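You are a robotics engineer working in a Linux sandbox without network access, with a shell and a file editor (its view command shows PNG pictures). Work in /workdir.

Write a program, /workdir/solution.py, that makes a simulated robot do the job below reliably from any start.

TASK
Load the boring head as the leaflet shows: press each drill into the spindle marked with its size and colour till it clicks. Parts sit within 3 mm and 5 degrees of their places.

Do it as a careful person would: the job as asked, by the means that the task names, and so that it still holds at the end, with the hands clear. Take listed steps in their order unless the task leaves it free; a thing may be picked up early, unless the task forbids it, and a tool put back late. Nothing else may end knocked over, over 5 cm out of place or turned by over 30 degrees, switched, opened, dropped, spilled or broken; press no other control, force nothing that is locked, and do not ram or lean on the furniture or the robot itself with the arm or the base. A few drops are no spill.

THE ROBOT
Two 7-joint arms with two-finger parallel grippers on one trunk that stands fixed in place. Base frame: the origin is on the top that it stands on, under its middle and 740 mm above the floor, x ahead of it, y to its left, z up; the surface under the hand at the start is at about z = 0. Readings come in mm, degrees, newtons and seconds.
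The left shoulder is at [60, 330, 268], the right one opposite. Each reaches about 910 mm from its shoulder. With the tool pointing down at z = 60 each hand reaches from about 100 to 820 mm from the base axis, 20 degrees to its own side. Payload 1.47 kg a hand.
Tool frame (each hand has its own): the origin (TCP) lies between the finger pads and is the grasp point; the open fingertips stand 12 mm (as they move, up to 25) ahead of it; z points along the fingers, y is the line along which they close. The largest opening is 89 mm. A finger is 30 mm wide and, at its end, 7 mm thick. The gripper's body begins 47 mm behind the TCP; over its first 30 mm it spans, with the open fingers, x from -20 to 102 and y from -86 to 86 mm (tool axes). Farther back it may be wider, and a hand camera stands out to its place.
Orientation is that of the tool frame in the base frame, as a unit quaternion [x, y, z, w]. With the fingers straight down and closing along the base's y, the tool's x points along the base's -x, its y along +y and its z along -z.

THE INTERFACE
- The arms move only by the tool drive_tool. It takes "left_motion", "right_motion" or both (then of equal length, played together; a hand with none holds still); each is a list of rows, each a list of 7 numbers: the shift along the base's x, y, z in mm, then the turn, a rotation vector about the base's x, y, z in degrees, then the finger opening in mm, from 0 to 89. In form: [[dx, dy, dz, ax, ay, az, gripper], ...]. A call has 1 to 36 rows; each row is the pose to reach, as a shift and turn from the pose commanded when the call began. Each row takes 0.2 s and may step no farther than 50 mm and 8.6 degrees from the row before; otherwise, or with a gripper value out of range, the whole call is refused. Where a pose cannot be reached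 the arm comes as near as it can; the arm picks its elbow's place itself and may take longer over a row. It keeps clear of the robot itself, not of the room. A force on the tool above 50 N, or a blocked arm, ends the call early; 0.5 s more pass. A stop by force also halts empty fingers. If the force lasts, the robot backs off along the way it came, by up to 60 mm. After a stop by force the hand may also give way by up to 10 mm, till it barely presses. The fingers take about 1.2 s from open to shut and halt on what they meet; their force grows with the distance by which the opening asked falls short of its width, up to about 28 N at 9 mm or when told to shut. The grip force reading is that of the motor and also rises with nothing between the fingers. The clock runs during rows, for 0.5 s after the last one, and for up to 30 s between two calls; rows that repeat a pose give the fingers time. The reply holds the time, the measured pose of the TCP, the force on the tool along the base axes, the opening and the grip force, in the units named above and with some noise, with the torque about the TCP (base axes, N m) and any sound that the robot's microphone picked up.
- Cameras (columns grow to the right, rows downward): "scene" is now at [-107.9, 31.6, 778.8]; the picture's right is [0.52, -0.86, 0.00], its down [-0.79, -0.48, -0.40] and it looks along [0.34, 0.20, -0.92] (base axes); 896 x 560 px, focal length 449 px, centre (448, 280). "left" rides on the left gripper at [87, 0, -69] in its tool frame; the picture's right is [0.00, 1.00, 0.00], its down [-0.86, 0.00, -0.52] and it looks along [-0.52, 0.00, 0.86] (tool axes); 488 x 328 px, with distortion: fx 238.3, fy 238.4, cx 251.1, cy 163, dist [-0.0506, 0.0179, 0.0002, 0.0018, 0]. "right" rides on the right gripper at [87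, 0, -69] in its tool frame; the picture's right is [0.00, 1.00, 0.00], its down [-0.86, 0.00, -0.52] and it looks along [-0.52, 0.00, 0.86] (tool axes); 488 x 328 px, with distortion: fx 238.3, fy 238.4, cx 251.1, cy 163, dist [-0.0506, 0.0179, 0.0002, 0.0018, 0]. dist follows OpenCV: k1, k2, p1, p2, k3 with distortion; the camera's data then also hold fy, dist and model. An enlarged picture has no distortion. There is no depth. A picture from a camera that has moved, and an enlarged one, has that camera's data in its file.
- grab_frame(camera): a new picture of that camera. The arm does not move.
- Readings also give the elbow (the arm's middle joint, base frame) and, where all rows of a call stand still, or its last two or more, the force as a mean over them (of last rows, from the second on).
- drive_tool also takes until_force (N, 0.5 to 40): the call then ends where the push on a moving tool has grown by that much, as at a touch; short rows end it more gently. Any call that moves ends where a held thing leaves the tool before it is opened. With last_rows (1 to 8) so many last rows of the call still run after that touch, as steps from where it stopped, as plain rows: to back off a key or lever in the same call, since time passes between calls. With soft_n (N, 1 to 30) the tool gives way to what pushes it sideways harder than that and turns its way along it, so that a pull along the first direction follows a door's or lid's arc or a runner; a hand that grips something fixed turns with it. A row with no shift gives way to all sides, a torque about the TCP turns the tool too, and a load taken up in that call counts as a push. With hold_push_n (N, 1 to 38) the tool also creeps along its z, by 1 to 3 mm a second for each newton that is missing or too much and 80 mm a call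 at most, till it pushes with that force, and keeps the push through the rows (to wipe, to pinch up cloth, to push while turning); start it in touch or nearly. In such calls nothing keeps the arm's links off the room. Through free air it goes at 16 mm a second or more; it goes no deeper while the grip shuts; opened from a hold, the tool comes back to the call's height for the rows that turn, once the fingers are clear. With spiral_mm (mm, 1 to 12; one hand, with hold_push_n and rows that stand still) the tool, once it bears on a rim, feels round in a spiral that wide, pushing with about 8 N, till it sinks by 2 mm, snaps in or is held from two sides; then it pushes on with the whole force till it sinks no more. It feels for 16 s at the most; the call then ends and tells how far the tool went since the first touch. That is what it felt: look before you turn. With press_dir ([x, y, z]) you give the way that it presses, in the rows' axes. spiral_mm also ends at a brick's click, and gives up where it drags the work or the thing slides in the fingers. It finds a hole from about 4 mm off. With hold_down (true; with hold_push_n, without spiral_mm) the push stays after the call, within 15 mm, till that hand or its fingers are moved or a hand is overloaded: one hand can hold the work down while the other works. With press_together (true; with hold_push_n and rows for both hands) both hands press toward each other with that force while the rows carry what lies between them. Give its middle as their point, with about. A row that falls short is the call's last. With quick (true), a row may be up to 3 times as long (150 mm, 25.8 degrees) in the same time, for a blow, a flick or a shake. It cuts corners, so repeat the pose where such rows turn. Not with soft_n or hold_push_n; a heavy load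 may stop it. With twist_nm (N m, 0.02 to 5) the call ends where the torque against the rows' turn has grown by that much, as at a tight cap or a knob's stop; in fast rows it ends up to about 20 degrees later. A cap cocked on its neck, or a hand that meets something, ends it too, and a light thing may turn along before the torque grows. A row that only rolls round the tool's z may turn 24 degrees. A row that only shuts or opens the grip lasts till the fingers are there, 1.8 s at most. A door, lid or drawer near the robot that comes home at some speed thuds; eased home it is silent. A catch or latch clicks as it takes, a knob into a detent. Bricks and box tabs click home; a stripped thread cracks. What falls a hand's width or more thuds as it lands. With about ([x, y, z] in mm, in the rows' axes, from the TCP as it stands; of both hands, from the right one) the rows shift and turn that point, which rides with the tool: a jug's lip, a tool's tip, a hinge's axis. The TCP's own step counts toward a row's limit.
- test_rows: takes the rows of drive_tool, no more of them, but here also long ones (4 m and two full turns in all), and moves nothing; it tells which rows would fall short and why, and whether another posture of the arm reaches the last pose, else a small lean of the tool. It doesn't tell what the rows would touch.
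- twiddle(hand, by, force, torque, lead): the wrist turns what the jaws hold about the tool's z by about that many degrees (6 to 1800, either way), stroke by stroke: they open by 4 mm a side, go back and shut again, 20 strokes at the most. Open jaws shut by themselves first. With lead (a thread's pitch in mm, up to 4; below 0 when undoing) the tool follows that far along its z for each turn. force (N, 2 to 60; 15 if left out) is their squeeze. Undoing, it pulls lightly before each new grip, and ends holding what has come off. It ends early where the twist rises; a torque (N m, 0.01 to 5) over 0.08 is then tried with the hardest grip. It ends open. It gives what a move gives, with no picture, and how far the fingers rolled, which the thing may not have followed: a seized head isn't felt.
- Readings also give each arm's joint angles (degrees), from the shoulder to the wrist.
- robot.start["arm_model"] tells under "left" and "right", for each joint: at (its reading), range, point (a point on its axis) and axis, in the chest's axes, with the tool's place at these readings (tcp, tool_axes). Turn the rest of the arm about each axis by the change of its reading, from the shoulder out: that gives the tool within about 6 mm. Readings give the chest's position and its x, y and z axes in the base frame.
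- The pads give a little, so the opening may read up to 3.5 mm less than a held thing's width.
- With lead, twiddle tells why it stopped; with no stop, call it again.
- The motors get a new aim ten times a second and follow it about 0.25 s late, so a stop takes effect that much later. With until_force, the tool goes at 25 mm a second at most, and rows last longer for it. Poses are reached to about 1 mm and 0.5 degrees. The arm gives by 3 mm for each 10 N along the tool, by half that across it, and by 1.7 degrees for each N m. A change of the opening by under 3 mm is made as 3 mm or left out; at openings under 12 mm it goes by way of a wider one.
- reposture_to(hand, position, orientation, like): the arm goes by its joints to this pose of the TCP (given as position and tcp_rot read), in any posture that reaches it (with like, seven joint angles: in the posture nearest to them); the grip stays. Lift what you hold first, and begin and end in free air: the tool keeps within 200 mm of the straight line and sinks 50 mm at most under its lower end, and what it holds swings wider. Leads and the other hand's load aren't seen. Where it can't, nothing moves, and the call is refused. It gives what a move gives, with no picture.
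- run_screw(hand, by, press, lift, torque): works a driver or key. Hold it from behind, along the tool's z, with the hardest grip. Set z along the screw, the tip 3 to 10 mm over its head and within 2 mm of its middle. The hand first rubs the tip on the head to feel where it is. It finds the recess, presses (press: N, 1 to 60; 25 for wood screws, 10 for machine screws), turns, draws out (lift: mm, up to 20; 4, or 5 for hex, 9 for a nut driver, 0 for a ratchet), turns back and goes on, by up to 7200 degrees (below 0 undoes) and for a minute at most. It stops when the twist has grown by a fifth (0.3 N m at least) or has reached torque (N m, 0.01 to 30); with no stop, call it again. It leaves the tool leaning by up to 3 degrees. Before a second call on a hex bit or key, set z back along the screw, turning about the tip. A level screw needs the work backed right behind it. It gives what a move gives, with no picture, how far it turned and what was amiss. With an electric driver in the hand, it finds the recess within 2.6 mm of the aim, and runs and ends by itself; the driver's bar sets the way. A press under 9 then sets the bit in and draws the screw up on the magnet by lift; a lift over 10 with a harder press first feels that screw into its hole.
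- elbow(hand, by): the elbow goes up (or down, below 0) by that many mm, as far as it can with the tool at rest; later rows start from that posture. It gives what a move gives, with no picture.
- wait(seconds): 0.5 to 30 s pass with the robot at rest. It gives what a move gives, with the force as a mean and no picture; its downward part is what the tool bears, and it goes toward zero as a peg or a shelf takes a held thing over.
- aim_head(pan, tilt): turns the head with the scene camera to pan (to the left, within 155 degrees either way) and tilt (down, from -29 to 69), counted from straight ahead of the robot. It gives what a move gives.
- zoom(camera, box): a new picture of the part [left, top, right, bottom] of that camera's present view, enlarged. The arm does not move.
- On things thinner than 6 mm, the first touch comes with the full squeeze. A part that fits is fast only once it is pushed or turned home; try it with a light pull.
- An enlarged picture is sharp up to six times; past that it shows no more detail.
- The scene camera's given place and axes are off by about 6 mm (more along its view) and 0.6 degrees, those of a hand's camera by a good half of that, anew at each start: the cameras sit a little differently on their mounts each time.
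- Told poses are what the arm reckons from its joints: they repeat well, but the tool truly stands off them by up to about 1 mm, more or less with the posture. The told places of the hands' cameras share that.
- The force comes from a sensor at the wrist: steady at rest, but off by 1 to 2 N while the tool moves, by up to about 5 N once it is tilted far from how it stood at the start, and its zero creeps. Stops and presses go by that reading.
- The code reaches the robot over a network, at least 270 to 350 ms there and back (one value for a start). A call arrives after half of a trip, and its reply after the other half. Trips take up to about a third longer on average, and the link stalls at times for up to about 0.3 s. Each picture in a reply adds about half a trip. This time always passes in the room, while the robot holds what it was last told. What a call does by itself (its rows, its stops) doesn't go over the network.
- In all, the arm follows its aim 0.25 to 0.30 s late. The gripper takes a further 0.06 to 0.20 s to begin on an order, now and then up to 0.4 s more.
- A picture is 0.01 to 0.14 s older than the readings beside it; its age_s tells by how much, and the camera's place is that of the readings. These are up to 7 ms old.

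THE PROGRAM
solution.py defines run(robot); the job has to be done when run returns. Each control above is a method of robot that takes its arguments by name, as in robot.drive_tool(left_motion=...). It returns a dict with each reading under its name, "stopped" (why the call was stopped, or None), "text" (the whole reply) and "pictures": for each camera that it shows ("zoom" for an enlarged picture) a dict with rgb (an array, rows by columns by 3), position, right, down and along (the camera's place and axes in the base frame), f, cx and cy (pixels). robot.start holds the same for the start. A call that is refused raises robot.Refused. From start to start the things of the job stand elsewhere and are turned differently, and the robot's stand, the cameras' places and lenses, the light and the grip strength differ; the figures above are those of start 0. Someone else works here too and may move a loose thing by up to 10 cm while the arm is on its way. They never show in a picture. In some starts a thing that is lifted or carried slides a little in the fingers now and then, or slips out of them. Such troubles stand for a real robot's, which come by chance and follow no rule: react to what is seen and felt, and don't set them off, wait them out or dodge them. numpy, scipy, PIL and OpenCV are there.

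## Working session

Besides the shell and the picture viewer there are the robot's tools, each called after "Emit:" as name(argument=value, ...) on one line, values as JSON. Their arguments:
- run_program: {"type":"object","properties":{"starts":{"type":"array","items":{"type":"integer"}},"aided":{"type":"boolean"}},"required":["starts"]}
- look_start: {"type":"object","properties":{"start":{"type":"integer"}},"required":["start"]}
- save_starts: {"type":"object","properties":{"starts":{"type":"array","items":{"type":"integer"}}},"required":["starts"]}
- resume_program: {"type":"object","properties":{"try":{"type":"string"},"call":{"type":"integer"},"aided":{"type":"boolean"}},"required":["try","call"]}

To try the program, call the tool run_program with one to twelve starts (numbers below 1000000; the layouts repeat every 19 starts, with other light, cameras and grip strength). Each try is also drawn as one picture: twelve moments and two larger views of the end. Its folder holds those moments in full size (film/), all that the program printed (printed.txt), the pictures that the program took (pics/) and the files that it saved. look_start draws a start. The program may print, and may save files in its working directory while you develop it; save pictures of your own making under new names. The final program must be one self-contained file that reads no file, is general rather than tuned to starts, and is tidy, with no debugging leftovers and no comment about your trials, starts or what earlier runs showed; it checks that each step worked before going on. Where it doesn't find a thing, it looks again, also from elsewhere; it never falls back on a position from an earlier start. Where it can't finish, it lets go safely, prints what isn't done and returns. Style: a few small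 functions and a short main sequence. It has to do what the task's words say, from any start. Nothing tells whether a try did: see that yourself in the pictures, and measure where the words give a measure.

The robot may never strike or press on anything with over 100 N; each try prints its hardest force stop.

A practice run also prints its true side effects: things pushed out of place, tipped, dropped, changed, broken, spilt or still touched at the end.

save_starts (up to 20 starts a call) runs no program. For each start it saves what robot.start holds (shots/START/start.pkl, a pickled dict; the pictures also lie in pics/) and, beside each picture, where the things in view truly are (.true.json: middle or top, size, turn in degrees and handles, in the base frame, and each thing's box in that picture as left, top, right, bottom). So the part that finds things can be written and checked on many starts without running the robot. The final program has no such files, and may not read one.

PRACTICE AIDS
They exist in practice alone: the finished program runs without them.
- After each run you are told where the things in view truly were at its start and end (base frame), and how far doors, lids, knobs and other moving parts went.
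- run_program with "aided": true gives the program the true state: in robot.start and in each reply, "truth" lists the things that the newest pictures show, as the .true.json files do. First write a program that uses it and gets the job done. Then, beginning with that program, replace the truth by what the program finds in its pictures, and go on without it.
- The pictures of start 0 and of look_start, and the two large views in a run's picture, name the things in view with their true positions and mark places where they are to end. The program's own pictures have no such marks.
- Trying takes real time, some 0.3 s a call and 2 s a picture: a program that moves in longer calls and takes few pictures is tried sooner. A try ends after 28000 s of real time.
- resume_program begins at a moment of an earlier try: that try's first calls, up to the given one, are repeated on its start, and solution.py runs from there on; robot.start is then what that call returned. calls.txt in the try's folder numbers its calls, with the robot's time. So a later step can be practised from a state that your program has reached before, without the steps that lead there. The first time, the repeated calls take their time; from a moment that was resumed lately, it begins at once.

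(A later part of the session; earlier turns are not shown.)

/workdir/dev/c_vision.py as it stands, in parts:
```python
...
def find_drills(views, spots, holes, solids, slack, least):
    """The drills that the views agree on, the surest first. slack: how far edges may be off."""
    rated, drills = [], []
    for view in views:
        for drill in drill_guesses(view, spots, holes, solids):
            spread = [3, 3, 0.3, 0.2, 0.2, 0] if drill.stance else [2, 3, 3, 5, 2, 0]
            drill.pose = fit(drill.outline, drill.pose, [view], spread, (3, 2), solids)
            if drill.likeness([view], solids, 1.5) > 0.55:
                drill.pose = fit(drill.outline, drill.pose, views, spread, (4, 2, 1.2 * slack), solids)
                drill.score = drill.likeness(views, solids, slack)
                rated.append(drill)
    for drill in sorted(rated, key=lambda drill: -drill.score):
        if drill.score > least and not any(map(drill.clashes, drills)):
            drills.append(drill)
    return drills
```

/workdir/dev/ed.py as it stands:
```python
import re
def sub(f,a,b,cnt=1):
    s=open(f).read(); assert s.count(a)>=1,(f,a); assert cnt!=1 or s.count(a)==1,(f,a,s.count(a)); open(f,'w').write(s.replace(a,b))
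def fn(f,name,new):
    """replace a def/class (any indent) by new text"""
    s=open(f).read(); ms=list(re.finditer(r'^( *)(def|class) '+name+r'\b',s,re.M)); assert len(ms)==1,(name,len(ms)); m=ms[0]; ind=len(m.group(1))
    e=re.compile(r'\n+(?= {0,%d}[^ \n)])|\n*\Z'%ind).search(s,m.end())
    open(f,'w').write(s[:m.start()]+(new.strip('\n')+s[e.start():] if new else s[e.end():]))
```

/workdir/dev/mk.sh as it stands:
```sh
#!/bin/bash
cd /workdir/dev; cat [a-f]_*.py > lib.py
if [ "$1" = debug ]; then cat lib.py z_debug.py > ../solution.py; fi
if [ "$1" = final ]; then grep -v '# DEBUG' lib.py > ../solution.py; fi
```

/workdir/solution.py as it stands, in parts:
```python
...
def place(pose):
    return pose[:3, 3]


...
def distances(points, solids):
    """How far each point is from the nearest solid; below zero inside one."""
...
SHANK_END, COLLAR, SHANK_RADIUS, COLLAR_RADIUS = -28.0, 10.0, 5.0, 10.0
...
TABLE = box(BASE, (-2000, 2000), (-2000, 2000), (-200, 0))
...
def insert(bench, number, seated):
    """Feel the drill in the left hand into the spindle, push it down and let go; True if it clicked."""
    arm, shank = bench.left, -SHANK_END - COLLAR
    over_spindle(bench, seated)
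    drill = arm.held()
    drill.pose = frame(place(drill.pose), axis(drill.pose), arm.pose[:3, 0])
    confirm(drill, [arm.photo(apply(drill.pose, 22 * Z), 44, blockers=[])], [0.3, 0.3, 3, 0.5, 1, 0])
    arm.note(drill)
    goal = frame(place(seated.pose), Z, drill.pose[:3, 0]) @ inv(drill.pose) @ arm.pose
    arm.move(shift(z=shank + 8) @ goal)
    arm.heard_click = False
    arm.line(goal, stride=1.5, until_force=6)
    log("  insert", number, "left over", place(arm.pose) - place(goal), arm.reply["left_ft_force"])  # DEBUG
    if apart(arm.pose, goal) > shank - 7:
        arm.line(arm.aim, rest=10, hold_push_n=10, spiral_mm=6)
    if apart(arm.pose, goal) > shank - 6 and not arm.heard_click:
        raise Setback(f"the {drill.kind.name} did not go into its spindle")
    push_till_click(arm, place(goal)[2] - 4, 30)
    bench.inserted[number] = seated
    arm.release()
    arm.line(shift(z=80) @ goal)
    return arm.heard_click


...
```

Emit:
run_program(starts=[68,69,70,71,72,73,74,75])

```text
start 68: the program ran to its end; ended at 915 s after 397 calls; force stops 0; side effects: none; picture: runs/021_start68/film.png
truly, at the start (base frame, mm): thick drill middle [192.0, -25.0, 55.0], turned -90.0 degrees; thin drill middle [172.0, 68.0, 10.0], turned -67.0 degrees; thin drill middle [257.0, 65.0, 10.0], turned -109.0 degrees; thin drill middle [119.0, 13.0, 10.0], turned -54.0 degrees; thick drill middle [248.0, 0.0, 55.0], turned -90.0 degrees; cam borer middle [336.0, -40.0, 10.0], turned 164.0 degrees; hinge borer middle [309.0, -142.0, 13.0], turned -7.0 degrees; boring head leaflet middle [492.0, 131.0, 133.0], turned -96.0 degrees; drill block middle [220.0, -50.0, 15.0], turned -90.0 degrees; torch middle [490.0, -330.0, 22.0], turned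 -110.0 degrees; chuck box middle [610.0, -260.0, 25.0], turned -86.0 degrees; stop pin box middle [610.0, 480.0, 23.0], turned -95.0 degrees
truly, at the end (base frame, mm): thick drill middle [220.0, 336.0, 114.0], turned -58.0 degrees; thin drill middle [220.0, 240.0, 106.0], turned -89.0 degrees; thin drill middle [220.0, 272.0, 106.0], turned -98.0 degrees; thin drill middle [220.0, 304.0, 106.0], turned -156.0 degrees; thick drill middle [220.0, 208.0, 114.0], turned -91.0 degrees; cam borer middle [220.0, 176.0, 109.0], turned 2.0 degrees; hinge borer middle [220.0, 143.0, 111.0], turned -90.0 degrees; torch middle [490.0, -330.0, 22.0], turned -110.0 degrees; folding rule middle [450.0, 620.0, 17.0], turned -78.0 degrees; boring head leaflet middle [492.0, 131.0, 133.0], turned -96.0 degrees; stop pin box middle [610.0, 480.0, 23.0], turned -95.0 degrees; collet box middle [610.0, -410.0, 20.0], turned -97.0 degrees
Spindle 2: the red 5 mm drill is not where it was expected.
All seven drills are home.

start 69: the program ran to its end; ended at 882 s after 373 calls; force stops 0; side effects: none; picture: runs/021_start69/film.png
truly, at the start (base frame, mm): thick drill middle [203.0, -113.0, 55.0], turned -113.0 degrees; thin drill middle [317.0, -139.0, 10.0], turned -45.0 degrees; thin drill middle [318.0, -316.0, 10.0], turned -33.0 degrees; thin drill middle [177.0, -33.0, 10.0], turned 32.0 degrees; thick drill middle [263.0, -112.0, 55.0], turned -113.0 degrees; cam borer middle [121.0, -51.0, 10.0], turned 138.0 degrees; hinge borer middle [85.0, -110.0, 13.0], turned 36.0 degrees; boring head leaflet middle [538.0, 74.0, 133.0], turned -69.0 degrees; torch middle [590.0, -430.0, 22.0], turned -110.0 degrees; drill block middle [218.0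, -147.0, 15.0], turned -113.0 degrees; chuck box middle [710.0, -360.0, 25.0], turned -86.0 degrees; collet box middle [710.0, -510.0, 20.0], turned -97.0 degrees
truly, at the end (base frame, mm): thick drill middle [320.0, 235.0, 114.0], turned -83.0 degrees; thin drill middle [320.0, 204.0, 106.0], turned 0.0 degrees; thin drill middle [320.0, 172.0, 106.0], turned 0.0 degrees; thin drill middle [320.0, 139.0, 106.0], turned -5.0 degrees; thick drill middle [320.0, 108.0, 114.0], turned -113.0 degrees; cam borer middle [320.0, 75.0, 109.0], turned 11.0 degrees; hinge borer middle [320.0, 43.0, 111.0], turned -90.0 degrees; folding rule middle [550.0, 520.0, 17.0], turned -78.0 degrees; torch middle [590.0, -430.0, 22.0], turned -110.0 degrees; drill block middle [218.0, -147.0, 15.0], turned -113.0 degrees
Spindle 7: the right hand was stopped on its way.
All seven drills are home.

start 70: the program ran to its end; ended at 1014 s after 458 calls; force stops 0; side effects: none; picture: runs/021_start70/film.png
truly, at the start (base frame, mm): thick drill middle [142.0, -125.0, 55.0], turned -90.0 degrees; thin drill middle [142.0, -225.0, 47.0], turned 125.0 degrees; thin drill middle [252.0, -127.0, 10.0], turned 58.0 degrees; thin drill middle [115.0, -31.0, 10.0], turned 167.0 degrees; thick drill middle [197.0, -100.0, 55.0], turned -90.0 degrees; cam borer middle [186.0, -290.0, 10.0], turned -24.0 degrees; hinge borer middle [35.0, -179.0, 13.0], turned 32.0 degrees; boring head leaflet middle [482.0, 26.0, 133.0], turned -87.0 degrees; torch middle [440.0, -430.0, 22.0], turned -110.0 degrees; collet box middle [560.0, -510.0, 20.0], turned -97.0 degrees; chuck box middle [560.0, -360.0, 25.0], turned -86.0 degrees; drill block middle [170.0,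 -150.0, 15.0], turned -90.0 degrees; duct tape middle [540.0, -770.0, 24.0], turned -90.0 degrees
truly, at the end (base frame, mm): thick drill middle [170.0, 236.0, 114.0], turned 90.0 degrees; thin drill middle [170.0, 204.0, 106.0], turned -82.0 degrees; thin drill middle [170.0, 172.0, 106.0], turned -179.0 degrees; thin drill middle [170.0, 139.0, 106.0], turned -11.0 degrees; thick drill middle [170.0, 107.0, 114.0], turned -90.0 degrees; cam borer middle [170.0, 75.0, 109.0], turned 11.0 degrees; hinge borer middle [170.0, 43.0, 111.0], turned -90.0 degrees; folding rule middle [400.0, 520.0, 17.0], turned -78.0 degrees; torch middle [440.0, -430.0, 22.0], turned -110.0 degrees; stop pin box middle [560.0, 380.0, 23.0], turned -95.0 degrees; chuck box middle [560.0, -360.0, 25.0], turned -86.0 degrees; steel parts dish middle [530.0, 560.0, 21.0], turned -90.0 degrees; collet box middle [560.0, -510.0, 20.0], turned -97.0 degrees; drill block middle [170.0, -150.0, 15.0], turned -90.0 degrees
All seven drills are home.

start 71: the program ran to its end; ended at 1033 s after 444 calls; force stops 0; side effects: none; picture: runs/021_start71/film.png
truly, at the start (base frame, mm): thick drill middle [180.0, -37.0, 55.0], turned -96.0 degrees; thin drill middle [322.0, -212.0, 10.0], turned 45.0 degrees; thin drill middle [141.0, -21.0, 10.0], turned -88.0 degrees; thin drill middle [298.0, -4.0, 10.0], turned 142.0 degrees; thick drill middle [237.0, -17.0, 55.0], turned -96.0 degrees; cam borer middle [121.0, -140.0, 10.0], turned 165.0 degrees; hinge borer middle [102.0, -183.0, 13.0], turned 2.0 degrees; boring head leaflet middle [495.0, 128.0, 133.0], turned -95.0 degrees; torch middle [490.0, -380.0, 22.0], turned -110.0 degrees; chuck box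 middle [610.0, -310.0, 25.0], turned -86.0 degrees; drill block middle [205.0, -64.0, 15.0], turned -96.0 degrees; stop pin box middle [610.0, 430.0, 23.0], turned -95.0 degrees; collet box middle [610.0, -460.0, 20.0], turned -97.0 degrees
truly, at the end (base frame, mm): thick drill middle [220.0, 286.0, 114.0], turned -65.0 degrees; thin drill middle [220.0, 190.0, 106.0], turned -31.0 degrees; thin drill middle [220.0, 222.0, 106.0], turned -50.0 degrees; thin drill middle [220.0, 254.0, 106.0], turned -13.0 degrees; thick drill middle [220.0, 158.0, 114.0], turned -99.0 degrees; cam borer middle [220.0, 125.0, 109.0], turned -12.0 degrees; hinge borer middle [220.0, 93.0, 111.0], turned -90.0 degrees; torch middle [490.0, -380.0, 22.0], turned -110.0 degrees; folding rule middle [450.0, 570.0, 17.0], turned -78.0 degrees; boring head leaflet middle [495.0, 128.0, 133.0], turned -95.0 degrees; stop pin box middle [610.0, 430.0, 23.0], turned -95.0 degrees; collet box middle [610.0, -460.0, 20.0], turned -97.0 degrees
Spindle 2: the right hand got no proper hold of the red 5 mm drill.
All seven drills are home.

start 72: the program ran to its end; ended at 914 s after 406 calls; force stops 0; side effects: none; picture: runs/021_start72/film.png
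truly, at the start (base frame, mm): thick drill middle [212.0, 109.0, 55.0], turned -86.0 degrees; thin drill middle [114.0, 70.0, 10.0], turned 64.0 degrees; thin drill middle [315.0, -9.0, 10.0], turned -106.0 degrees; thin drill middle [313.0, 102.0, 10.0], turned -106.0 degrees; thick drill middle [265.0, 137.0, 55.0], turned -86.0 degrees; cam borer middle [326.0, 55.0, 10.0], turned -52.0 degrees; hinge borer middle [117.0, -46.0, 13.0], turned -173.0 degrees; boring head leaflet middle [510.0, 250.0, 133.0], turned -96.0 degrees; drill block middle [241.0, 86.0, 15.0], turned -86.0 degrees; chuck box middle [610.0, -160.0, 25.0], turned -86.0 degrees; torch middle [490.0, -230.0, 22.0], turned -110.0 degrees
truly, at the end (base frame, mm): thick drill middle [220.0, 308.0, 114.0], turned -56.0 degrees; thin drill middle [220.0, 404.0, 106.0], turned -2.0 degrees; thin drill middle [220.0, 372.0, 106.0], turned 1.0 degrees; thin drill middle [220.0, 340.0, 106.0], turned -14.0 degrees; thick drill middle [220.0, 436.0, 114.0], turned -85.0 degrees; cam borer middle [220.0, 276.0, 109.0], turned -11.0 degrees; hinge borer middle [220.0, 244.0, 111.0], turned -90.0 degrees; boring head leaflet middle [510.0, 250.0, 133.0], turned -96.0 degrees; torch middle [490.0, -230.0, 22.0], turned -110.0 degrees; small roller middle [270.0, -730.0, 24.0], turned -90.0 degrees; paint brush middle [460.0, -650.0, 8.0], turned -98.0 degrees; duct tape middle [590.0, -570.0, 24.0], turned -90.0 degrees
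Spindle 4: the fingers found no room round the red 5 mm drill.
All seven drills are home.

start 73: the program ran to its end; ended at 987 s after 409 calls; force stops 0; side effects: none; picture: runs/021_start73/film.png
truly, at the start (base frame, mm): thick drill middle [242.0, -75.0, 55.0], turned -90.0 degrees; thin drill middle [147.0, -10.0, 10.0], turned 94.0 degrees; thin drill middle [156.0, -204.0, 10.0], turned -23.0 degrees; thin drill middle [377.0, -161.0, 10.0], turned -149.0 degrees; thick drill middle [297.0, -50.0, 55.0], turned -90.0 degrees; cam borer middle [283.0, -243.0, 10.0], turned -79.0 degrees; hinge borer middle [347.0, -18.0, 13.0], turned 2.0 degrees; boring head leaflet middle [505.0, 131.0, 133.0], turned -98.0 degrees; torch middle [540.0, -380.0, 22.0], turned -110.0 degrees; drill block middle [270.0, -100.0, 15.0], turned -90.0 degrees; chuck box middle [660.0, -310.0, 25.0], turned -86.0 degrees; collet box middle [660.0, -460.0, 20.0], turned -97.0 degrees
truly, at the end (base frame, mm): thick drill middle [270.0, 286.0, 114.0], turned -90.0 degrees; thin drill middle [270.0, 189.0, 106.0], turned -1.0 degrees; thin drill middle [270.0, 222.0, 106.0], turned -50.0 degrees; thin drill middle [270.0, 254.0, 106.0], turned -7.0 degrees; thick drill middle [270.0, 157.0, 114.0], turned -97.0 degrees; cam borer middle [270.0, 126.0, 109.0], turned -43.0 degrees; hinge borer middle [270.0, 94.0, 111.0], turned -90.0 degrees; torch middle [540.0, -380.0, 22.0], turned -110.0 degrees; folding rule middle [500.0, 570.0, 17.0], turned -78.0 degrees; boring head leaflet middle [505.0, 131.0, 133.0], turned -98.0 degrees
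Spindle 3: the right hand got no proper hold of the black 5 mm drill.
Spindle 3: the black 5 mm drill slipped out of the right hand.
Spindle 6: the red 15 mm borer slipped out of the right hand.
All seven drills are home.

start 74: the program ran to its end; ended at 864 s after 379 calls; force stops 0; side effects: none; picture: runs/021_start74/film.png
truly, at the start (base frame, mm): thick drill middle [316.0, -16.0, 55.0], turned -111.0 degrees; thin drill middle [363.0, -164.0, 10.0], turned 16.0 degrees; thin drill middle [172.0, -181.0, 10.0], turned -91.0 degrees; thin drill middle [187.0, -125.0, 10.0], turned 83.0 degrees; thick drill middle [376.0, -12.0, 55.0], turned -111.0 degrees; cam borer middle [173.0, 75.0, 10.0], turned -142.0 degrees; hinge borer middle [276.0, -168.0, 13.0], turned -77.0 degrees; boring head leaflet middle [574.0, 96.0, 133.0], turned -98.0 degrees; drill block middle [333.0, -49.0, 15.0], turned -111.0 degrees; torch middle [540.0, -330.0, 22.0], turned -110.0 degrees; chuck box middle [660.0, -260.0, 25.0], turned -86.0 degrees; collet box middle [660.0, -410.0, 20.0], turned -97.0 degrees
truly, at the end (base frame, mm): thick drill middle [270.0, 336.0, 114.0], turned -80.0 degrees; thin drill middle [270.0, 304.0, 106.0], turned -13.0 degrees; thin drill middle [270.0, 272.0, 106.0], turned 34.0 degrees; thin drill middle [270.0, 240.0, 106.0], turned -103.0 degrees; thick drill middle [270.0, 207.0, 114.0], turned -107.0 degrees; cam borer middle [270.0, 175.0, 109.0], turned -11.0 degrees; hinge borer middle [270.0, 143.0, 111.0], turned -91.0 degrees; torch middle [540.0, -330.0, 22.0], turned -110.0 degrees; folding rule middle [500.0, 620.0, 17.0], turned -78.0 degrees
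Spindle 2: the right hand got no proper hold of the red 5 mm drill.
All seven drills are home.

start 75: the program ran to its end; ended at 823 s after 365 calls; force stops 0; side effects: none; picture: runs/021_start75/film.png
truly, at the start (base frame, mm): thick drill middle [314.0, -51.0, 55.0], turned -86.0 degrees; thin drill middle [183.0, -251.0, 10.0], turned 9.0 degrees; thin drill middle [238.0, -219.0, 10.0], turned -6.0 degrees; thin drill middle [186.0, 25.0, 10.0], turned -123.0 degrees; thick drill middle [367.0, -22.0, 55.0], turned -86.0 degrees; cam borer middle [248.0, -264.0, 10.0], turned -51.0 degrees; hinge borer middle [345.0, 66.0, 13.0], turned 102.0 degrees; boring head leaflet middle [598.0, 133.0, 133.0], turned -90.0 degrees; drill block middle [343.0, -74.0, 15.0], turned -86.0 degrees
truly, at the end (base frame, mm): thick drill middle [270.0, 158.0, 114.0], turned -85.0 degrees; thin drill middle [270.0, 190.0, 106.0], turned 34.0 degrees; thin drill middle [270.0, 222.0, 106.0], turned -18.0 degrees; thin drill middle [270.0, 254.0, 106.0], turned -3.0 degrees; thick drill middle [270.0, 286.0, 114.0], turned -84.0 degrees; cam borer middle [270.0, 126.0, 109.0], turned -11.0 degrees; hinge borer middle [270.0, 93.0, 111.0], turned 167.0 degrees; torch middle [540.0, -380.0, 22.0], turned -110.0 degrees; folding rule middle [500.0, 570.0, 17.0], turned -78.0 degrees
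All seven drills are home.
```

```bash
cd /workdir/runs; for s in 68 69 71 72 73 74; do echo == $s; grep -v '^    go\|push \|  pic' 021_start$s/log.txt | grep -B5 -A6 '^## Sp' | cut -c1-200; done; grep -c 'REFUSED\|TEST\|BACKTRACK\|recalib\|hidden' 021_*/log.txt
```

```text
== 68
  insert 4 left over [ 0.5 -0.   9.7] [1.8, -0.4, -3.9]
    t 255.4 left [220.2 206.8 121.2] F [-1.2, 0.3, 9.6] w 20.2 {'err': 6.1}  ['heard: snap']
  pushed True 0.0 [-3.7  2.2 18.8]
pick right red 5 mm drill [122.3   8.1  11.8] 10.0 22.0 tilt 0 room 3.3
  confirm red 5 mm drill [ 0. -0.  0. -0.  0.  0.] 0.0
## Spindle 2: the red 5 mm drill is not where it was expected.
leaflet [462.2 134.  132.3] -6.5
wide [('black 35 ', 1.14, [311.0, -130.0, 10.0]), ('red 15 mm', 1.0, [336.0, -49.0, 10.0]), ('red 5 mm ', 1.0, [112.0, -91.0, 12.0]), ('red 5 mm ', 0.97, [176.0, 71.0, 11.0]), ('black 5 m', 0.95, [258
  seen red 5 mm drill 1.0 [109.7 -85.6  10.3] [-0.5  0.9  0. ] True
  seen red 5 mm drill 1.0 [171.4  68.6  11.7] [-0.9 -0.4  0. ] False
  seen red 15 mm borer 0.99 [334.5 -40.   11.5] [-0.  1. -0.] False
  seen black 5 mm drill 0.97 [256.   64.4  11.3] [-0.9  0.3  0. ] True
== 69
    t 677.8 left [319.6  75.9 120.3] F [-2.2, 2.2, 10.4] w 19.6 {'err': 5.1}  ['heard: snap']
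  pushed True 3.3 [-5.8  5.9 20.4]
pick right black 35 mm borer [ 74.3 -99.2   1.9] 20.0 32.0 tilt 0 room 6.6
  confirm black 35 mm borer [-0.  -3.  -1.6 -1.   0.   0. ] 0.76
    t 707.5 right [ 71.  -89.8  24.9] F [0.2, 0.7, 0.9] w 31.6 {'until_force': 6, 'err': 4.1} STOP ['stopped in row 17 (right hand): the force on the tool changed by as much as was asked']
## Spindle 7: the right hand was stopped on its way.
leaflet [515.9  63.2 132.3] 20.5
wide [('black 35 ', 1.13, [79.0, -101.0, 9.0]), ('red 15 mm', 0.81, [356.0, 79.0, 40.0]), ('red 15 mm', 0.79, [370.0, 82.0, 19.0]), ('black 5 m', 0.74, [361.0, 259.0, 40.0]), ('black 5 m', 0.67, [347.
  seen black 35 mm borer 1.0 [  87.4 -108.9   12.9] [ 0.5 -0.8  0.2] True
pick right black 35 mm borer [ 81.1 -99.5  11. ] 20.0 32.0 tilt 0 room 6.5
  confirm black 35 mm borer [-0.   2.6  0.2  2.6 -0.   0. ] 0.92
  took right 20.0 20.0
== 71
    t 240.9 left [219.9 156.7 118.2] F [0.0, -0.5, 10.0] w 19.6 {'err': 6.6}  ['heard: snap']
  pushed True -0.2 [-2.6  3.6 18.7]
pick right red 5 mm drill [ 326.3 -207.2   10.1] 10.0 22.0 tilt 0 room 51.3
  confirm red 5 mm drill [ 0.   0.5  0.1 -0.2  0.   0. ] 1.0
  took right 0.0 10.0
## Spindle 2: the right hand got no proper hold of the red 5 mm drill.
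leaflet [474.  129.3 132.3] -5.6
wide [('red 15 mm', 1.0, [122.0, -149.0, 10.0]), ('red 5 mm ', 0.99, [293.0, 1.0, 11.0]), ('red 5 mm ', 0.99, [367.0, -147.0, 10.0]), ('black 5 m', 0.92, [141.0, -26.0, 11.0]), ('black 35 ', 0.89, [10
  seen red 5 mm drill 1.0 [ 363.4 -150.2   10.2] [-0.8 -0.6  0. ] True
  seen red 5 mm drill 0.94 [299.8  -3.3  11.4] [ 0.8 -0.6 -0. ] False
pick right red 5 mm drill [293.8   0.1  10.8] 20.0 32.0 tilt 0 room 4.6
  confirm red 5 mm drill [-0.   0.2 -0.  -0.2 -0.  -0. ] 0.98
== 72
  confirm red 15 mm borer [ 0.   0.2  0.3  1.  -0.  -0. ] 0.84
  took right 9.6 10.0
put down [ 360.4 -119.7    9.3]
  seen red 15 mm borer 1.0 [ 354.  -126.1   11.1] [-0.7 -0.7 -0. ] True
  seen black 5 mm drill 0.77 [314.9  -8.6  11.4] [ 0.3  1.  -0. ] False
## Spindle 4: the fingers found no room round the red 5 mm drill.
leaflet [482.6 248.4 132.3] -7.5
wide [('black 35 ', 1.03, [117.0, -56.0, 10.0]), ('black 5 m', 1.0, [308.0, -15.0, 18.0]), ('red 15 mm', 1.0, [361.0, -120.0, 9.0]), ('red 5 mm ', 0.99, [311.0, 95.0, 10.0]), ('black 5 m', 0.94, [297.
  seen red 15 mm borer 1.0 [ 353.8 -125.7   10.7] [-0.7 -0.7 -0. ] False
  seen red 5 mm drill 0.99 [313.4 101.8  11.7] [0.3 1.  0. ] False
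  seen black 5 mm drill 0.93 [315.1  -8.   11.5] [0.3 1.  0. ] True
  seen red 5 mm drill 1.0 [312.8 102.2  10.8] [0.3 1.  0. ] True
== 73
put down [149.8 -60.1   8.9]
  seen black 5 mm drill 1.0 [142.3 -58.8  10.1] [-1.  0.  0.] True
pick right black 5 mm drill [148.8 -58.8  10.1] 10.0 22.0 tilt 0 room 13.6
  confirm black 5 mm drill [ 0.  -1.1  0.7 -0.3  0.   0. ] 1.0
  took right 0.0 10.0
## Spindle 3: the right hand got no proper hold of the black 5 mm drill.
leaflet [485.8 136.4 132.3] -7.7
wide [('black 35 ', 1.03, [345.0, -5.0, 10.0]), ('black 5 m', 1.0, [54.0, -91.0, 11.0]), ('red 15 mm', 1.0, [293.0, -238.0, 10.0]), ('black 35 ', 0.95, [331.0, -4.0, 36.0]), ('black 35 ', 0.68, [313.0
  seen black 5 mm drill 1.0 [ 51.1 -95.5  10.2] [-0.6 -0.8  0. ] True
pick right black 5 mm drill [ 54.7 -90.1  10.2] 20.0 26.0 tilt 0 room 3.3
  confirm black 5 mm drill [ 0.  -0.1  1.  -1.1 -0.  -0. ] 1.0
  took right 20.0 20.0
    t 619.7 right [156.2 -65.8 137.9] F [0.0, 0.3, 0.3] w 0.0 {'until_force': 12, 'err': 89.2} STOP ['heard: thud', 'stopped in row 1 (right hand): the held thing left the tool']
## Spindle 3: the black 5 mm drill slipped out of the right hand.
leaflet [486.  136.4 132.3] -7.7
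wide [('black 35 ', 1.04, [345.0, -5.0, 10.0]), ('red 15 mm', 1.0, [293.0, -238.0, 10.0]), ('black 5 m', 0.98, [167.0, -82.0, 10.0]), ('black 35 ', 0.96, [331.0, -4.0, 36.0]), ('black 35 ', 0.69, [313
  seen black 5 mm drill 0.98 [171.9 -85.5  10.7] [ 0.7 -0.7  0. ] True
pick right black 5 mm drill [167.3 -81.   10.7] 10.0 22.0 tilt 0 room 21.3
  confirm black 5 mm drill [ 0.   0.1  0.8 -0.5 -0.  -0. ] 1.0
  took right 9.6 10.0
--
  pushed True 3.6 [-5.2  2.2 18.2]
pick right red 15 mm borer [ 292.4 -238.6   10.7] 10.0 16.0 tilt 12 room 2.2
  confirm red 15 mm borer [ 0.   1.2  1.3 -0.  -0.  -0. ] 0.98
  took right 10.0 10.0
    t 762.5 right [ 316.9 -228.4   55.1] F [0.2, 0.6, 0.5] w 0.0 {'err': 0.5} STOP ['stopped in row 6 (right hand): the held thing left the tool']
## Spindle 6: the red 15 mm borer slipped out of the right hand.
leaflet [485.7 136.5 132.3] -7.7
wide [('black 35 ', 1.03, [345.0, -5.0, 10.0]), ('red 15 mm', 1.0, [292.0, -239.0, 9.0]), ('black 35 ', 0.95, [331.0, -4.0, 36.0]), ('black 35 ', 0.7, [324.0, 7.0, 20.0]), ('black 35 ', 0.66, [312.0, 
  seen red 15 mm borer 1.0 [ 282.5 -244.    10.9] [-0.9 -0.5 -0. ] True
pick right red 15 mm borer [ 290.9 -239.5   11.1] 10.0 16.0 tilt 0 room 2.9
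  confirm red 15 mm borer [ 0.   1.2  0.6 -0.5  0.   0. ] 0.97
  took right 10.0 10.0
== 74
    t 231.9 left [270.2 208.1 116.7] F [-1.1, 1.4, 10.5] w 20.1 {'err': 5.7}  ['heard: snap']
  pushed True -0.7 [-1.1  1.4 10.5]
pick right red 5 mm drill [ 189.1 -118.5   11.2] 10.0 22.0 tilt 0 room 26.1
  confirm red 5 mm drill [ 0.   0.6  0.3 -0.3 -0.   0. ] 1.0
  took right 0.0 10.0
## Spindle 2: the right hand got no proper hold of the red 5 mm drill.
leaflet [545.7 100.3 132.3] -8.9
wide [('black 35 ', 1.01, [289.0, -165.0, 9.0]), ('red 5 mm ', 1.0, [251.0, -51.0, 10.0]), ('red 15 mm', 1.0, [182.0, 70.0, 9.0]), ('black 5 m', 0.98, [173.0, -187.0, 9.0]), ('red 5 mm ', 0.95, [370.0
  seen black 35 mm borer 1.13 [ 277.3 -168.1   13.7] [-1.  -0.2  0.1] True
  seen red 5 mm drill 0.99 [249.3 -58.   11.5] [-0.2 -1.   0. ] True
  seen red 15 mm borer 0.93 [173.4  75.3  10. ] [-0.8  0.6 -0.1] False
  seen black 5 mm drill 0.93 [ 175.4 -180.4   10.1] [-0.1  1.   0. ] False
021_start68/log.txt:2
021_start69/log.txt:0
021_start70/log.txt:36
021_start71/log.txt:1
021_start72/log.txt:12
021_start73/log.txt:0
021_start74/log.txt:0
021_start75/log.txt:0
```

```bash
cd /workdir/runs && grep -B14 -A1 'pushed True -0.7' 021_start74/log.txt | cut -c1-170; grep -B18 'pushed True 0.0' 021_start68/log.txt | cut -c1-170; echo; grep -v '^    go\|push \|  pic\|seen' 021_start72/log.txt | grep -B40 '^## Sp' | cut -c1-230; echo;  grep 'REFUSED\|TEST\|^pick\|put down' 021_start70/log.txt | cut -c1-200
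```

```text
    pic 4
    t 216.3 left [270.5 208.3 136.4] F [-0.4, 0.6, -0.1] w 20.1 {'until_force': 6, 'err': 15.1} STOP ['stopped in row 11 (left hand): the force on the tool changed by as 
  insert 4 left over [ 0.8  0.2 15. ] [-0.4, 0.6, -0.1]
    t 220.0 left [270.4 207.9 124.9] F [0.1, -0.3, 0.4] w 20.1 {'hold_push_n': 10, 'spiral_mm': 6, 'err': 11.5} STOP ['the left tool went since the first touch: [-0.3, 0.
     push 7.5 [-1.2  0.5  2.6] False
     push 7.5 [-3.3  2.   7.6] False
     push 7.4 [-4.5  2.6 10.1] False
     push 7.4 [-4.2  4.6 14. ] False
     push 6.9 [-5.1  1.8 14.2] False
     push 6.0 [-6.4  1.8 16.1] False
     push 5.5 [-4.5  2.7 16.7] False
     push 4.0 [-4.6  2.4 17. ] False
    t 231.9 left [270.2 208.1 116.7] F [-1.1, 1.4, 10.5] w 20.1 {'err': 5.7}  ['heard: snap']
     push -0.7 [-1.1  1.4 10.5] True
  pushed True -0.7 [-1.1  1.4 10.5]
    go left 240.2 [288.6 438.6 329.5] 1 [ 10 -70 -23 149 -22  79  -1]
  insert 4 left over [ 0.5 -0.   9.7] [1.8, -0.4, -3.9]
     push 13.7 [ 0.2  0.1 -0.9] False
     push 13.7 [2.5 1.2 1.4] False
     push 12.2 [0.5 0.7 2.2] False
     push 10.3 [-0.3  1.1  2.3] False
     push 9.7 [-0.6  1.4  3.5] False
     push 9.0 [-2.2  1.9  6.2] False
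     push 8.5 [-0.4  3.3  8.3] False
     push 7.8 [-3.8  1.2 10.5] False
     push 7.3 [-3.   1.4 12.1] False
    t 255.4 left [220.2 206.8 121.2] F [-1.2, 0.3, 9.6] w 20.2 {'err': 6.1}  ['heard: snap']
     push 4.7 [-1.2  0.3  9.6] True
     push 3.7 [-2.4  2.  11.9] True
     push 3.7 [-3.   2.7 13.9] True
     push 3.3 [-4.5  3.7 17.4] True
     push 2.0 [-2.8  3.7 17.2] True
     push 1.2 [-3.6  2.4 17.8] True
     push 0.0 [-3.7  2.2 18.8] True
  pushed True 0.0 [-3.7  2.2 18.8]

leaflet [485.8 244.8 132.3] -7.5
head [220.2 338.9  -0.2] -0.1 [(1.0, 1.0), (1.0, 1.0)]
block [240.6  85.9   0. ] 3.6 [(0.9266488, 0.9758064516129032), (0.8647069, 0.9596774193548387)]
wide [('black 35 ', 1.03, [117.0, -56.0, 9.0]), ('red 5 mm ', 1.0, [116.0, 76.0, 11.0]), ('black 5 m', 0.98, [308.0, -15.0, 18.0]), ('red 5 mm ', 0.98, [311.0, 95.0, 10.0]), ('red 15 mm', 0.97, [332.0, 62.0, 9.0]), ('black 5 m', 0
pick left black 8 mm drill [264.9 137.   40.1] 20.0 36.0 tilt 0 room 6.8
  confirm black 8 mm drill [-0.4 -0.3  0.   0.   0.  -0. ] 0.81
  took left 20.1 20.0
  REFUSED left [-40.  12.  92. 133. 164. -49. 152.] [ 21. -34. -35. 142. 160. -69.  89.] [220. 435. 231.]
  confirm black 8 mm drill [-0.4 -0.   0.4 -0.2  1.5  0. ] 0.92
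    t 190.8 left [220.5 435.3 132.2] F [-0.3, 0.5, -1.0] w 20.1 {'until_force': 6, 'err': 11.6} STOP ['stopped in row 13 (left hand): the force on the tool changed by as much as was asked']
  insert 0 left over [ 0.4  0.1 11.6] [-0.3, 0.5, -1.0]
    t 193.7 left [220.1 435.9 125.1] F [-0.1, 0.3, 0.6] w 20.1 {'hold_push_n': 10, 'spiral_mm': 6, 'err': 7.1} STOP ['the left tool went since the first touch: [-0.1, 0.1, -6.0]', 'stopped in row 11 (left hand): it sank and bears 
    t 199.9 left [220.4 435.8 120.8] F [-2.4, -0.3, 9.2] w 20.1 {'err': 3.3}  ['heard: snap']
  pushed True -0.4 [-1.7  0.8 17.9]
pick left black 8 mm drill [211.6 108.5  40.3] 20.0 36.0 tilt 0 room 7.0
  confirm black 8 mm drill [-0.4  0.1  0.  -0.   0.   0. ] 0.81
  took left 19.5 20.0
  REFUSED left [-37.  18. 103. 137. 157. -50. 142.] [ 41. -48.   0. 131. 160. -85. 135.] [210. 315. 380.]
  REFUSED left [-37.  18. 103. 137. 157. -50. 142.] [  2. -15.  52. 134. 159. -67. 139.] [271. 219. 244.]
  confirm black 8 mm drill [-0.2 -0.4  0.4  0.   0.2 -0. ] 0.88
    t 247.5 left [220.2 307.1 130.2] F [0.0, 0.3, -3.6] w 19.5 {'until_force': 6, 'err': 10.0} STOP ['stopped in row 13 (left hand): the force on the tool changed by as much as was asked']
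  insert 4 left over [ 0.1  0.3 10. ] [0.0, 0.3, -3.6]
    t 258.6 left [220.1 307.4 121.3] F [-0.9, 1.2, 9.8] w 19.5 {'err': 4.6}  ['heard: snap']
  pushed True -0.6 [-3.5  2.  18.7]
pick right red 5 mm drill [117.8  75.8  10.3] 10.0 22.0 tilt 0 room 18.5
  confirm red 5 mm drill [ 0.   0.6  0.7 -0.2 -0.  -0. ] 0.99
  took right 9.9 10.0
  confirm red 5 mm drill [-1.  -1.2 -0.7 -0.6  0.4 -0. ] 0.92
  took left 20.1 20.0
  confirm red 5 mm drill [-0.  -0.   1.   0.1 -0.2 -0. ] 0.8
    t 348.1 left [220.2 402.4 124.9] F [0.5, 0.5, -0.2] w 20.1 {'until_force': 6, 'err': 5.3} STOP ['stopped in row 17 (left hand): the force on the tool changed by as much as was asked']
  insert 1 left over [ 0.1 -0.1  5.3] [0.5, 0.5, -0.2]
    t 355.5 left [220.  402.8 119.7] F [-2.0, 0.0, 10.3] w 20.1 {'err': 3.8}  ['heard: snap']
  pushed True 0.4 [-2.3  2.1 18.7]
pick right red 15 mm borer [330.8  62.   10. ] 10.0 16.0 tilt 0 room 4.2
  confirm red 15 mm borer [ 0.   0.2  0.3  1.  -0.  -0. ] 0.84
  took right 9.6 10.0
put down [ 360.4 -119.7    9.3]
## Spindle 4: the fingers found no room round the red 5 mm drill.

  TEST left hand would fall short: row 1, 2, 3, 4, 5, 6, 7, 8, 9, 10, 11 (row 1: the arm would meet the other arm; short by 13.0 mm and 0.0 degrees; another posture of the arm reaches the last pose)
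  TEST left hand would fall short: row 10, 11 (row 10: the arm would meet the other arm; short by 8.0 mm and 0.0 degrees; another posture of the arm reaches the last pose)
  TEST left hand would fall short: row 10, 11 (row 10: the arm would meet the other arm; short by 7.0 mm and 0.0 degrees; another posture of the arm reaches the last pose)
  TEST left hand would fall short: row 10, 11 (row 10: the arm would meet the other arm; short by 8.0 mm and 0.0 degrees; another posture of the arm reaches the last pose)
  TEST left hand would fall short: row 10, 11 (row 10: the arm would meet the other arm; short by 7.0 mm and 0.0 degrees; another posture of the arm reaches the last pose)
  TEST left hand would fall short: row 10, 11 (row 10: the arm would meet the other arm; short by 7.0 mm and 0.0 degrees; another posture of the arm reaches the last pose)
  TEST left hand would fall short: row 10, 11 (row 10: the arm would meet the other arm; short by 7.0 mm and 0.0 degrees; another posture of the arm reaches the last pose)
  TEST left hand would fall short: row 11, 12 (row 11: the arm would meet the other arm; short by 7.0 mm and 0.0 degrees; another posture of the arm reaches the last pose)
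  TEST left hand would fall short: row 11, 12 (row 11: the arm would meet the other arm; short by 7.0 mm and 0.0 degrees; another posture of the arm reaches the last pose)
  TEST left hand would fall short: row 10, 11 (row 10: the arm would meet the other arm; short by 7.0 mm and 0.0 degrees; another posture of the arm reaches the last pose)
  TEST left hand would fall short: row 11, 12 (row 11: the arm would meet the other arm; short by 7.0 mm and 0.0 degrees; another posture of the arm reaches the last pose)
pick left black 8 mm drill [ 142.4 -124.5   40.1] 20.0 36.0 tilt 0 room 6.7
  REFUSED left [ 79. -48.  -0. 131.  52.   0.  -1.] [ 92. -48.   0. 131. 160. -85.  10.] [143. 205. 380.]
  REFUSED left [ 79. -48.  -0. 131.  52.   0.  -1.] [ 85. -48.  -0. 131. 106. -42.   5.] [298.  64. 576.]
  REFUSED left [ 78. -48.   1. 132.  77. -19.   6.] [ 85. -48.  -0. 131. 106. -42.   5.] [298.  64. 576.]
pick left black 8 mm drill [197.1 -99.1  40.1] 20.0 36.0 tilt 0 room 6.7
  REFUSED left [ 62. -48.   2. 160.   1.  66. -27.] [ 82.  19.   0.  96.  -0.  66. 142.] [ 143. -225.  211.]
  REFUSED left [ 69. -15.   4. 128.   1.  66.  57.] [ 82.  19.   0.  96.  -0.  66. 142.] [ 143. -225.  211.]
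  REFUSED left [ 68.   2.  10. 112.   0.  66. 100.] [ 82.  19.   0.  96.  -0.  66. 142.] [ 143. -225.  211.]
  REFUSED left [ 68.   2.  10. 112.   0.  66. 100.] [103.  20. -25.  96.   9.  66. 136.] [ 143. -225.  211.]
  REFUSED left [ 82.  11.  -4. 104.   4.  66. 118.] [103.  20. -25.  96.   9.  66. 136.] [ 143. -225.  211.]
  REFUSED left [ 82.  11.  -4. 104.   4.  66. 118.] [ 60.  20.  25.  96.  -9.  66. 148.] [ 143. -225.  211.]
pick right red 5 mm drill [ 142.9 -224.9   40. ] 20.0 36.0 tilt 20 room 3.7
put down [ 330.1 -360.2   16.4]
pick right red 5 mm drill [ 332.9 -364.9   11. ] 10.0 22.0 tilt 0 room 91.7
  REFUSED right [-27. -31.  29. 165.  21.  45.  74.] [  -2.  -36.   25.  168.   75.   58. -120.] [ 290. -103.  154.]
pick right red 5 mm drill [109.1 -28.9  11.2] 20.0 32.0 tilt 12 room 2.6
put down [299.8 -29.7  11.5]
pick right red 5 mm drill [300.  -29.8  10.2] 10.0 22.0 tilt 0 room 35.9
pick right black 5 mm drill [ 255.3 -121.8    9.3] 10.0 22.0 tilt 0 room 11.4
  TEST right hand would fall short: row 9, 10, 11 (row 9: the arm would meet the robot's body; short by 5.0 mm and 0.0 degrees; no clear posture reaches the last pose from here; it does with the tool 
pick right red 15 mm borer [ 180.5 -297.    10.6] 20.0 32.0 tilt 35 room 4.9
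put down [ 300.4 -180.4   10.8]
pick right red 15 mm borer [ 301.1 -179.3   10.7] 10.0 22.0 tilt 0 room 35.0
  REFUSED left [ 85. -48.   2. 131.   1.  97.  38.] [ 71.   5.  25. 120.  -3.  55.  41.] [  13. -145.  178.]
  REFUSED left [ 76. -22.  15. 126.   0.  76.  39.] [ 71.   5.  25. 120.  -3.  55.  41.] [  13. -145.  178.]
  REFUSED left [ 76.  -8.  18. 123.  -2.  66.  40.] [ 71.   5.  25. 120.  -3.  55.  41.] [  13. -145.  178.]
  REFUSED left [ 76.  -8.  18. 123.  -2.  66.  40.] [ 96.   5.   0. 120.  -0.  55.  39.] [  13. -145.  178.]
  REFUSED left [ 76.  -8.  18. 123.  -2.  66.  40.] [120.   5. -25. 120.   3.  55.  37.] [  13. -145.  178.]
  REFUSED left [ 76.  -8.  18. 123.  -2.  66.  40.] [ 98.  -1.  -3. 121.   0.  61.  38.] [  23. -122.  211.]
  REFUSED left [ 76.  -8.  18. 123.  -2.  66.  40.] [ 71.   9.  25. 123.  -5.  49.  42.] [  13. -145.  138.]
  REFUSED left [ 76.  -8.  18. 123.  -2.  66.  40.] [ 71.  12.  25. 125.  -7.  45.  44.] [  13. -145.  108.]
  REFUSED left [ 76.  -8.  18. 123.  -2.  66.  40.] [  71.    5.   25.  120.   -3.   55. -139.] [  13. -145.  178.]
  REFUSED left [ 78.  -2.  17. 122.  -2.  61. -50.] [  71.    5.   25.  120.   -3.   55. -139.] [  13. -145.  178.]
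  REFUSED left [ 78.  -2.  17. 122.  -2.  61. -50.] [  96.    5.    0.  120.   -0.   55. -141.] [  13. -145.  178.]
  REFUSED left [ 78.  -2.  17. 122.  -2.  61. -50.] [ 120.    5.  -25.  120.    3.   55. -143.] [  13. -145.  178.]
  REFUSED left [ 92.   2.   3. 121.  -0.  58. -96.] [ 120.    5.  -25.  120.    3.   55. -143.] [  13. -145.  178.]
  REFUSED left [  91.    3.    5.  120.    0.   57. -119.] [  71.    9.   25.  123.   -5.   49. -138.] [  13. -145.  138.]
pick left black 35 mm borer [  28.4 -168.    11.1] 10.0 22.0 tilt 0 room 8.5
put down [ 300.1 -150.5   11. ]
pick right black 35 mm borer [ 299.3 -149.5   11.5] 10.0 22.0 tilt 0 room 31.4
```

```bash
cd /workdir/runs && grep -v '^    go\|push \|  pic' 021_start72/log.txt | grep 'seen\|pick\|##\|put\|leafl' | cut -c1-130 | head -60; cd ../dev; python3 - <<'E'
from ed import *
sub('c_vision.py','''        if drill.score > least and not any(map(drill.clashes, drills)):
''','''        sunk = distances(place(drill.pose)[None], [TABLE, *solids]) < 0.7 * COLLAR_RADIUS
        if drill.score > least and not sunk and not any(map(drill.clashes, drills)):
''')
E
./mk.sh debug; sed -i 's/push_till_click(arm, place(goal)\[2\] - 4, 30)/push_till_click(arm, place(goal)[2] - 4, 5)/' ../solution.py; grep -n 'push_till_click(' ../solution.py
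```

```text
leaflet [485.8 244.8 132.3] -7.5
  seen black 35 mm borer 1.05 [117.3 -45.5  13.6] [-0.1  1.   0.1] True
  seen red 5 mm drill 0.99 [114.9  70.   10.2] [-0.4 -0.9 -0. ] True
  seen red 15 mm borer 0.99 [326.   54.6  10.5] [-0.6 -0.8 -0. ] True
  seen red 5 mm drill 0.98 [313.5 101.5  10.6] [0.3 1.  0. ] False
  seen black 5 mm drill 0.97 [315.2  -8.5  10.9] [0.3 1.  0. ] True
  seen red 15 mm borer 1.0 [325.6  54.7  11.2] [-0.6 -0.8 -0. ] True
  seen red 5 mm drill 0.99 [313.3 101.7  11. ] [0.3 1.  0. ] True
  seen black 5 mm drill 0.96 [314.7  -8.2  11.7] [ 0.3  1.  -0. ] False
  seen black 8 mm drill 0.74 [265.7 137.8  54.1] [ 0. -0.  1.] True
  seen red 15 mm borer 0.99 [326.   54.6  10.3] [-0.6 -0.8 -0. ] True
  seen black 5 mm drill 0.99 [315.   -8.4  11.4] [0.3 1.  0. ] True
  seen red 5 mm drill 0.98 [313.5 101.5  10.5] [0.3 1.  0. ] True
  seen red 5 mm drill 1.0 [313.3 101.5   9.3] [0.3 1.  0. ] True
  seen red 15 mm borer 1.0 [325.6  54.2   9.6] [-0.6 -0.8 -0. ] True
  seen black 5 mm drill 0.95 [314.5  -8.8  10.2] [ 0.3  1.  -0. ] True
  seen red 15 mm borer 0.96 [325.3  54.3   9.5] [-0.6 -0.8 -0.1] True
  seen red 5 mm drill 0.92 [312.7  98.9   9.4] [ 0.4  0.9 -0.2] True
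  seen black 8 mm drill 0.89 [264.9 136.9  54.6] [ 0. -0.  1.] True
  seen black 8 mm drill 0.87 [211.6 108.5  54.8] [0. 0. 1.] True
  seen black 5 mm drill 0.82 [313.2  -8.5  11. ] [ 0.3  1.  -0. ] True
pick left black 8 mm drill [264.9 137.   40.1] 20.0 36.0 tilt 0 room 6.8
pick left black 8 mm drill [211.6 108.5  40.3] 20.0 36.0 tilt 0 room 7.0
pick right red 5 mm drill [117.8  75.8  10.3] 10.0 22.0 tilt 0 room 18.5
pick right red 15 mm borer [330.8  62.   10. ] 10.0 16.0 tilt 0 room 4.2
put down [ 360.4 -119.7    9.3]
  seen red 15 mm borer 1.0 [ 354.  -126.1   11.1] [-0.7 -0.7 -0. ] True
  seen black 5 mm drill 0.77 [314.9  -8.6  11.4] [ 0.3  1.  -0. ] False
## Spindle 4: the fingers found no room round the red 5 mm drill.
leaflet [482.6 248.4 132.3] -7.5
  seen red 15 mm borer 1.0 [ 353.8 -125.7   10.7] [-0.7 -0.7 -0. ] False
  seen red 5 mm drill 0.99 [313.4 101.8  11.7] [0.3 1.  0. ] False
  seen black 5 mm drill 0.93 [315.1  -8.   11.5] [0.3 1.  0. ] True
  seen red 5 mm drill 1.0 [312.8 102.2  10.8] [0.3 1.  0. ] True
  seen black 5 mm drill 0.91 [314.5  -8.3  10.2] [ 0.3  1.  -0. ] False
pick right red 5 mm drill [311.   95.9  10.6] 5.0 17.0 tilt 0 room 5.5
put down [120.4 120.2  10.6]
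  seen red 5 mm drill 1.0 [126.4 123.3  11.6] [1. 0. 0.] True
pick right red 5 mm drill [119.9 123.2  11.5] 10.0 22.0 tilt 0 room 36.2
pick right black 5 mm drill [313.3 -14.2  11.4] 10.0 22.0 tilt 0 room 9.5
pick right red 15 mm borer [ 360.7 -119.4   11.3] 10.0 22.0 tilt 0 room 27.1
pick right black 35 mm borer [118.6 -56.8  11.9] 10.0 22.0 tilt 0 room 19.0
## All seven drills are home.
1197:def push_till_click(arm, lowest, most_force):
1235:    push_till_click(arm, place(goal)[2] - 4, 5)
1256:    push_till_click(arm, place(pose)[2] - 4, 40)
```

Emit:
run_program(starts=[74,58,65])

```text
start 74: the program ran to its end; ended at 984 s after 469 calls; force stops 0; side effects: none; picture: runs/022_start74/film.png
truly, at the start (base frame, mm): thick drill middle [316.0, -16.0, 55.0], turned -111.0 degrees; thin drill middle [363.0, -164.0, 10.0], turned 16.0 degrees; thin drill middle [172.0, -181.0, 10.0], turned -91.0 degrees; thin drill middle [187.0, -125.0, 10.0], turned 83.0 degrees; thick drill middle [376.0, -12.0, 55.0], turned -111.0 degrees; cam borer middle [173.0, 75.0, 10.0], turned -142.0 degrees; hinge borer middle [276.0, -168.0, 13.0], turned -77.0 degrees; boring head leaflet middle [574.0, 96.0, 133.0], turned -98.0 degrees; drill block middle [333.0, -49.0, 15.0], turned -111.0 degrees; torch middle [540.0, -330.0, 22.0], turned -110.0 degrees; chuck box middle [660.0, -260.0, 25.0], turned -86.0 degrees; collet box middle [660.0, -410.0, 20.0], turned -97.0 degrees
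truly, at the end (base frame, mm): thick drill middle [270.0, 335.0, 114.0], turned -90.0 degrees; thin drill middle [270.0, 240.0, 106.0], turned -15.0 degrees; thin drill middle [270.0, 272.0, 106.0], turned 16.0 degrees; thin drill middle [270.0, 304.0, 106.0], turned 14.0 degrees; thick drill middle [270.0, 207.0, 114.0], turned -95.0 degrees; cam borer middle [270.0, 176.0, 109.0], turned -12.0 degrees; hinge borer middle [270.0, 144.0, 111.0], turned -90.0 degrees; torch middle [540.0, -330.0, 22.0], turned -110.0 degrees; folding rule middle [500.0, 620.0, 17.0], turned -78.0 degrees
All seven drills are home.

start 58: the program ran to its end; ended at 1097 s after 509 calls; force stops 1, the hardest at 55 N; side effects: none; picture: runs/022_start58/film.png
truly, at the start (base frame, mm): thick drill middle [211.0, -96.0, 55.0], turned -76.0 degrees; thin drill middle [340.0, -195.0, 10.0], turned -145.0 degrees; thin drill middle [188.0, 40.0, 18.0], turned 4.0 degrees; thin drill middle [217.0, -250.0, 10.0], turned -9.0 degrees; thick drill middle [258.0, -58.0, 55.0], turned -76.0 degrees; cam borer middle [121.0, 4.0, 10.0], turned 95.0 degrees; hinge borer middle [147.0, -150.0, 13.0], turned 95.0 degrees; boring head leaflet middle [547.0, 121.0, 133.0], turned -88.0 degrees; drill block middle [244.0, -114.0, 15.0], turned -76.0 degrees; torch middle [490.0, -380.0, 22.0], turned -110.0 degrees; chuck box middle [610.0, -310.0, 25.0], turned -86.0 degrees
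truly, at the end (base frame, mm): thick drill middle [220.0, 158.0, 114.0], turned -81.0 degrees; thin drill middle [220.0, 190.0, 106.0], turned 17.0 degrees; thin drill middle [220.0, 222.0, 106.0], turned -14.0 degrees; thin drill middle [220.0, 254.0, 106.0], turned -14.0 degrees; thick drill middle [220.0, 285.0, 114.0], turned -47.0 degrees; cam borer middle [220.0, 126.0, 109.0], turned -11.0 degrees; hinge borer middle [220.0, 94.0, 111.0], turned -90.0 degrees; torch middle [490.0, -380.0, 22.0], turned -110.0 degrees; folding rule middle [450.0, 570.0, 17.0], turned -78.0 degrees; stop pin box middle [610.0, 430.0, 23.0], turned -95.0 degrees; collet box middle [610.0, -460.0, 20.0], turned -97.0 degrees
All seven drills are home.

start 65: the program ran to its end; ended at 1026 s after 468 calls; force stops 0; side effects: none; picture: runs/022_start65/film.png
truly, at the start (base frame, mm): thick drill middle [292.0, -125.0, 55.0], turned -90.0 degrees; thin drill middle [195.0, -188.0, 10.0], turned -175.0 degrees; thin drill middle [197.0, -80.0, 10.0], turned -35.0 degrees; thin drill middle [329.0, -35.0, 10.0], turned -97.0 degrees; thick drill middle [347.0, -100.0, 55.0], turned -90.0 degrees; cam borer middle [240.0, -138.0, 10.0], turned 133.0 degrees; hinge borer middle [392.0, -82.0, 13.0], turned 164.0 degrees; boring head leaflet middle [581.0, -42.0, 133.0], turned -83.0 degrees; drill block middle [320.0, -150.0, 15.0], turned -90.0 degrees; torch middle [590.0, -430.0, 22.0], turned -110.0 degrees; chuck box middle [710.0, -360.0, 25.0], turned -86.0 degrees
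truly, at the end (base frame, mm): thick drill middle [320.0, 236.0, 114.0], turned -90.0 degrees; thin drill middle [320.0, 204.0, 106.0], turned 14.0 degrees; thin drill middle [320.0, 172.0, 106.0], turned 0.0 degrees; thin drill middle [320.0, 140.0, 106.0], turned 34.0 degrees; thick drill middle [320.0, 107.0, 114.0], turned -90.0 degrees; cam borer middle [320.0, 76.0, 109.0], turned -23.0 degrees; hinge borer middle [320.0, 44.0, 111.0], turned -90.0 degrees; folding rule middle [550.0, 520.0, 17.0], turned -78.0 degrees; drill block middle [320.0, -150.0, 15.0], turned -90.0 degrees; torch middle [590.0, -430.0, 22.0], turned -110.0 degrees
All seven drills are home.
```

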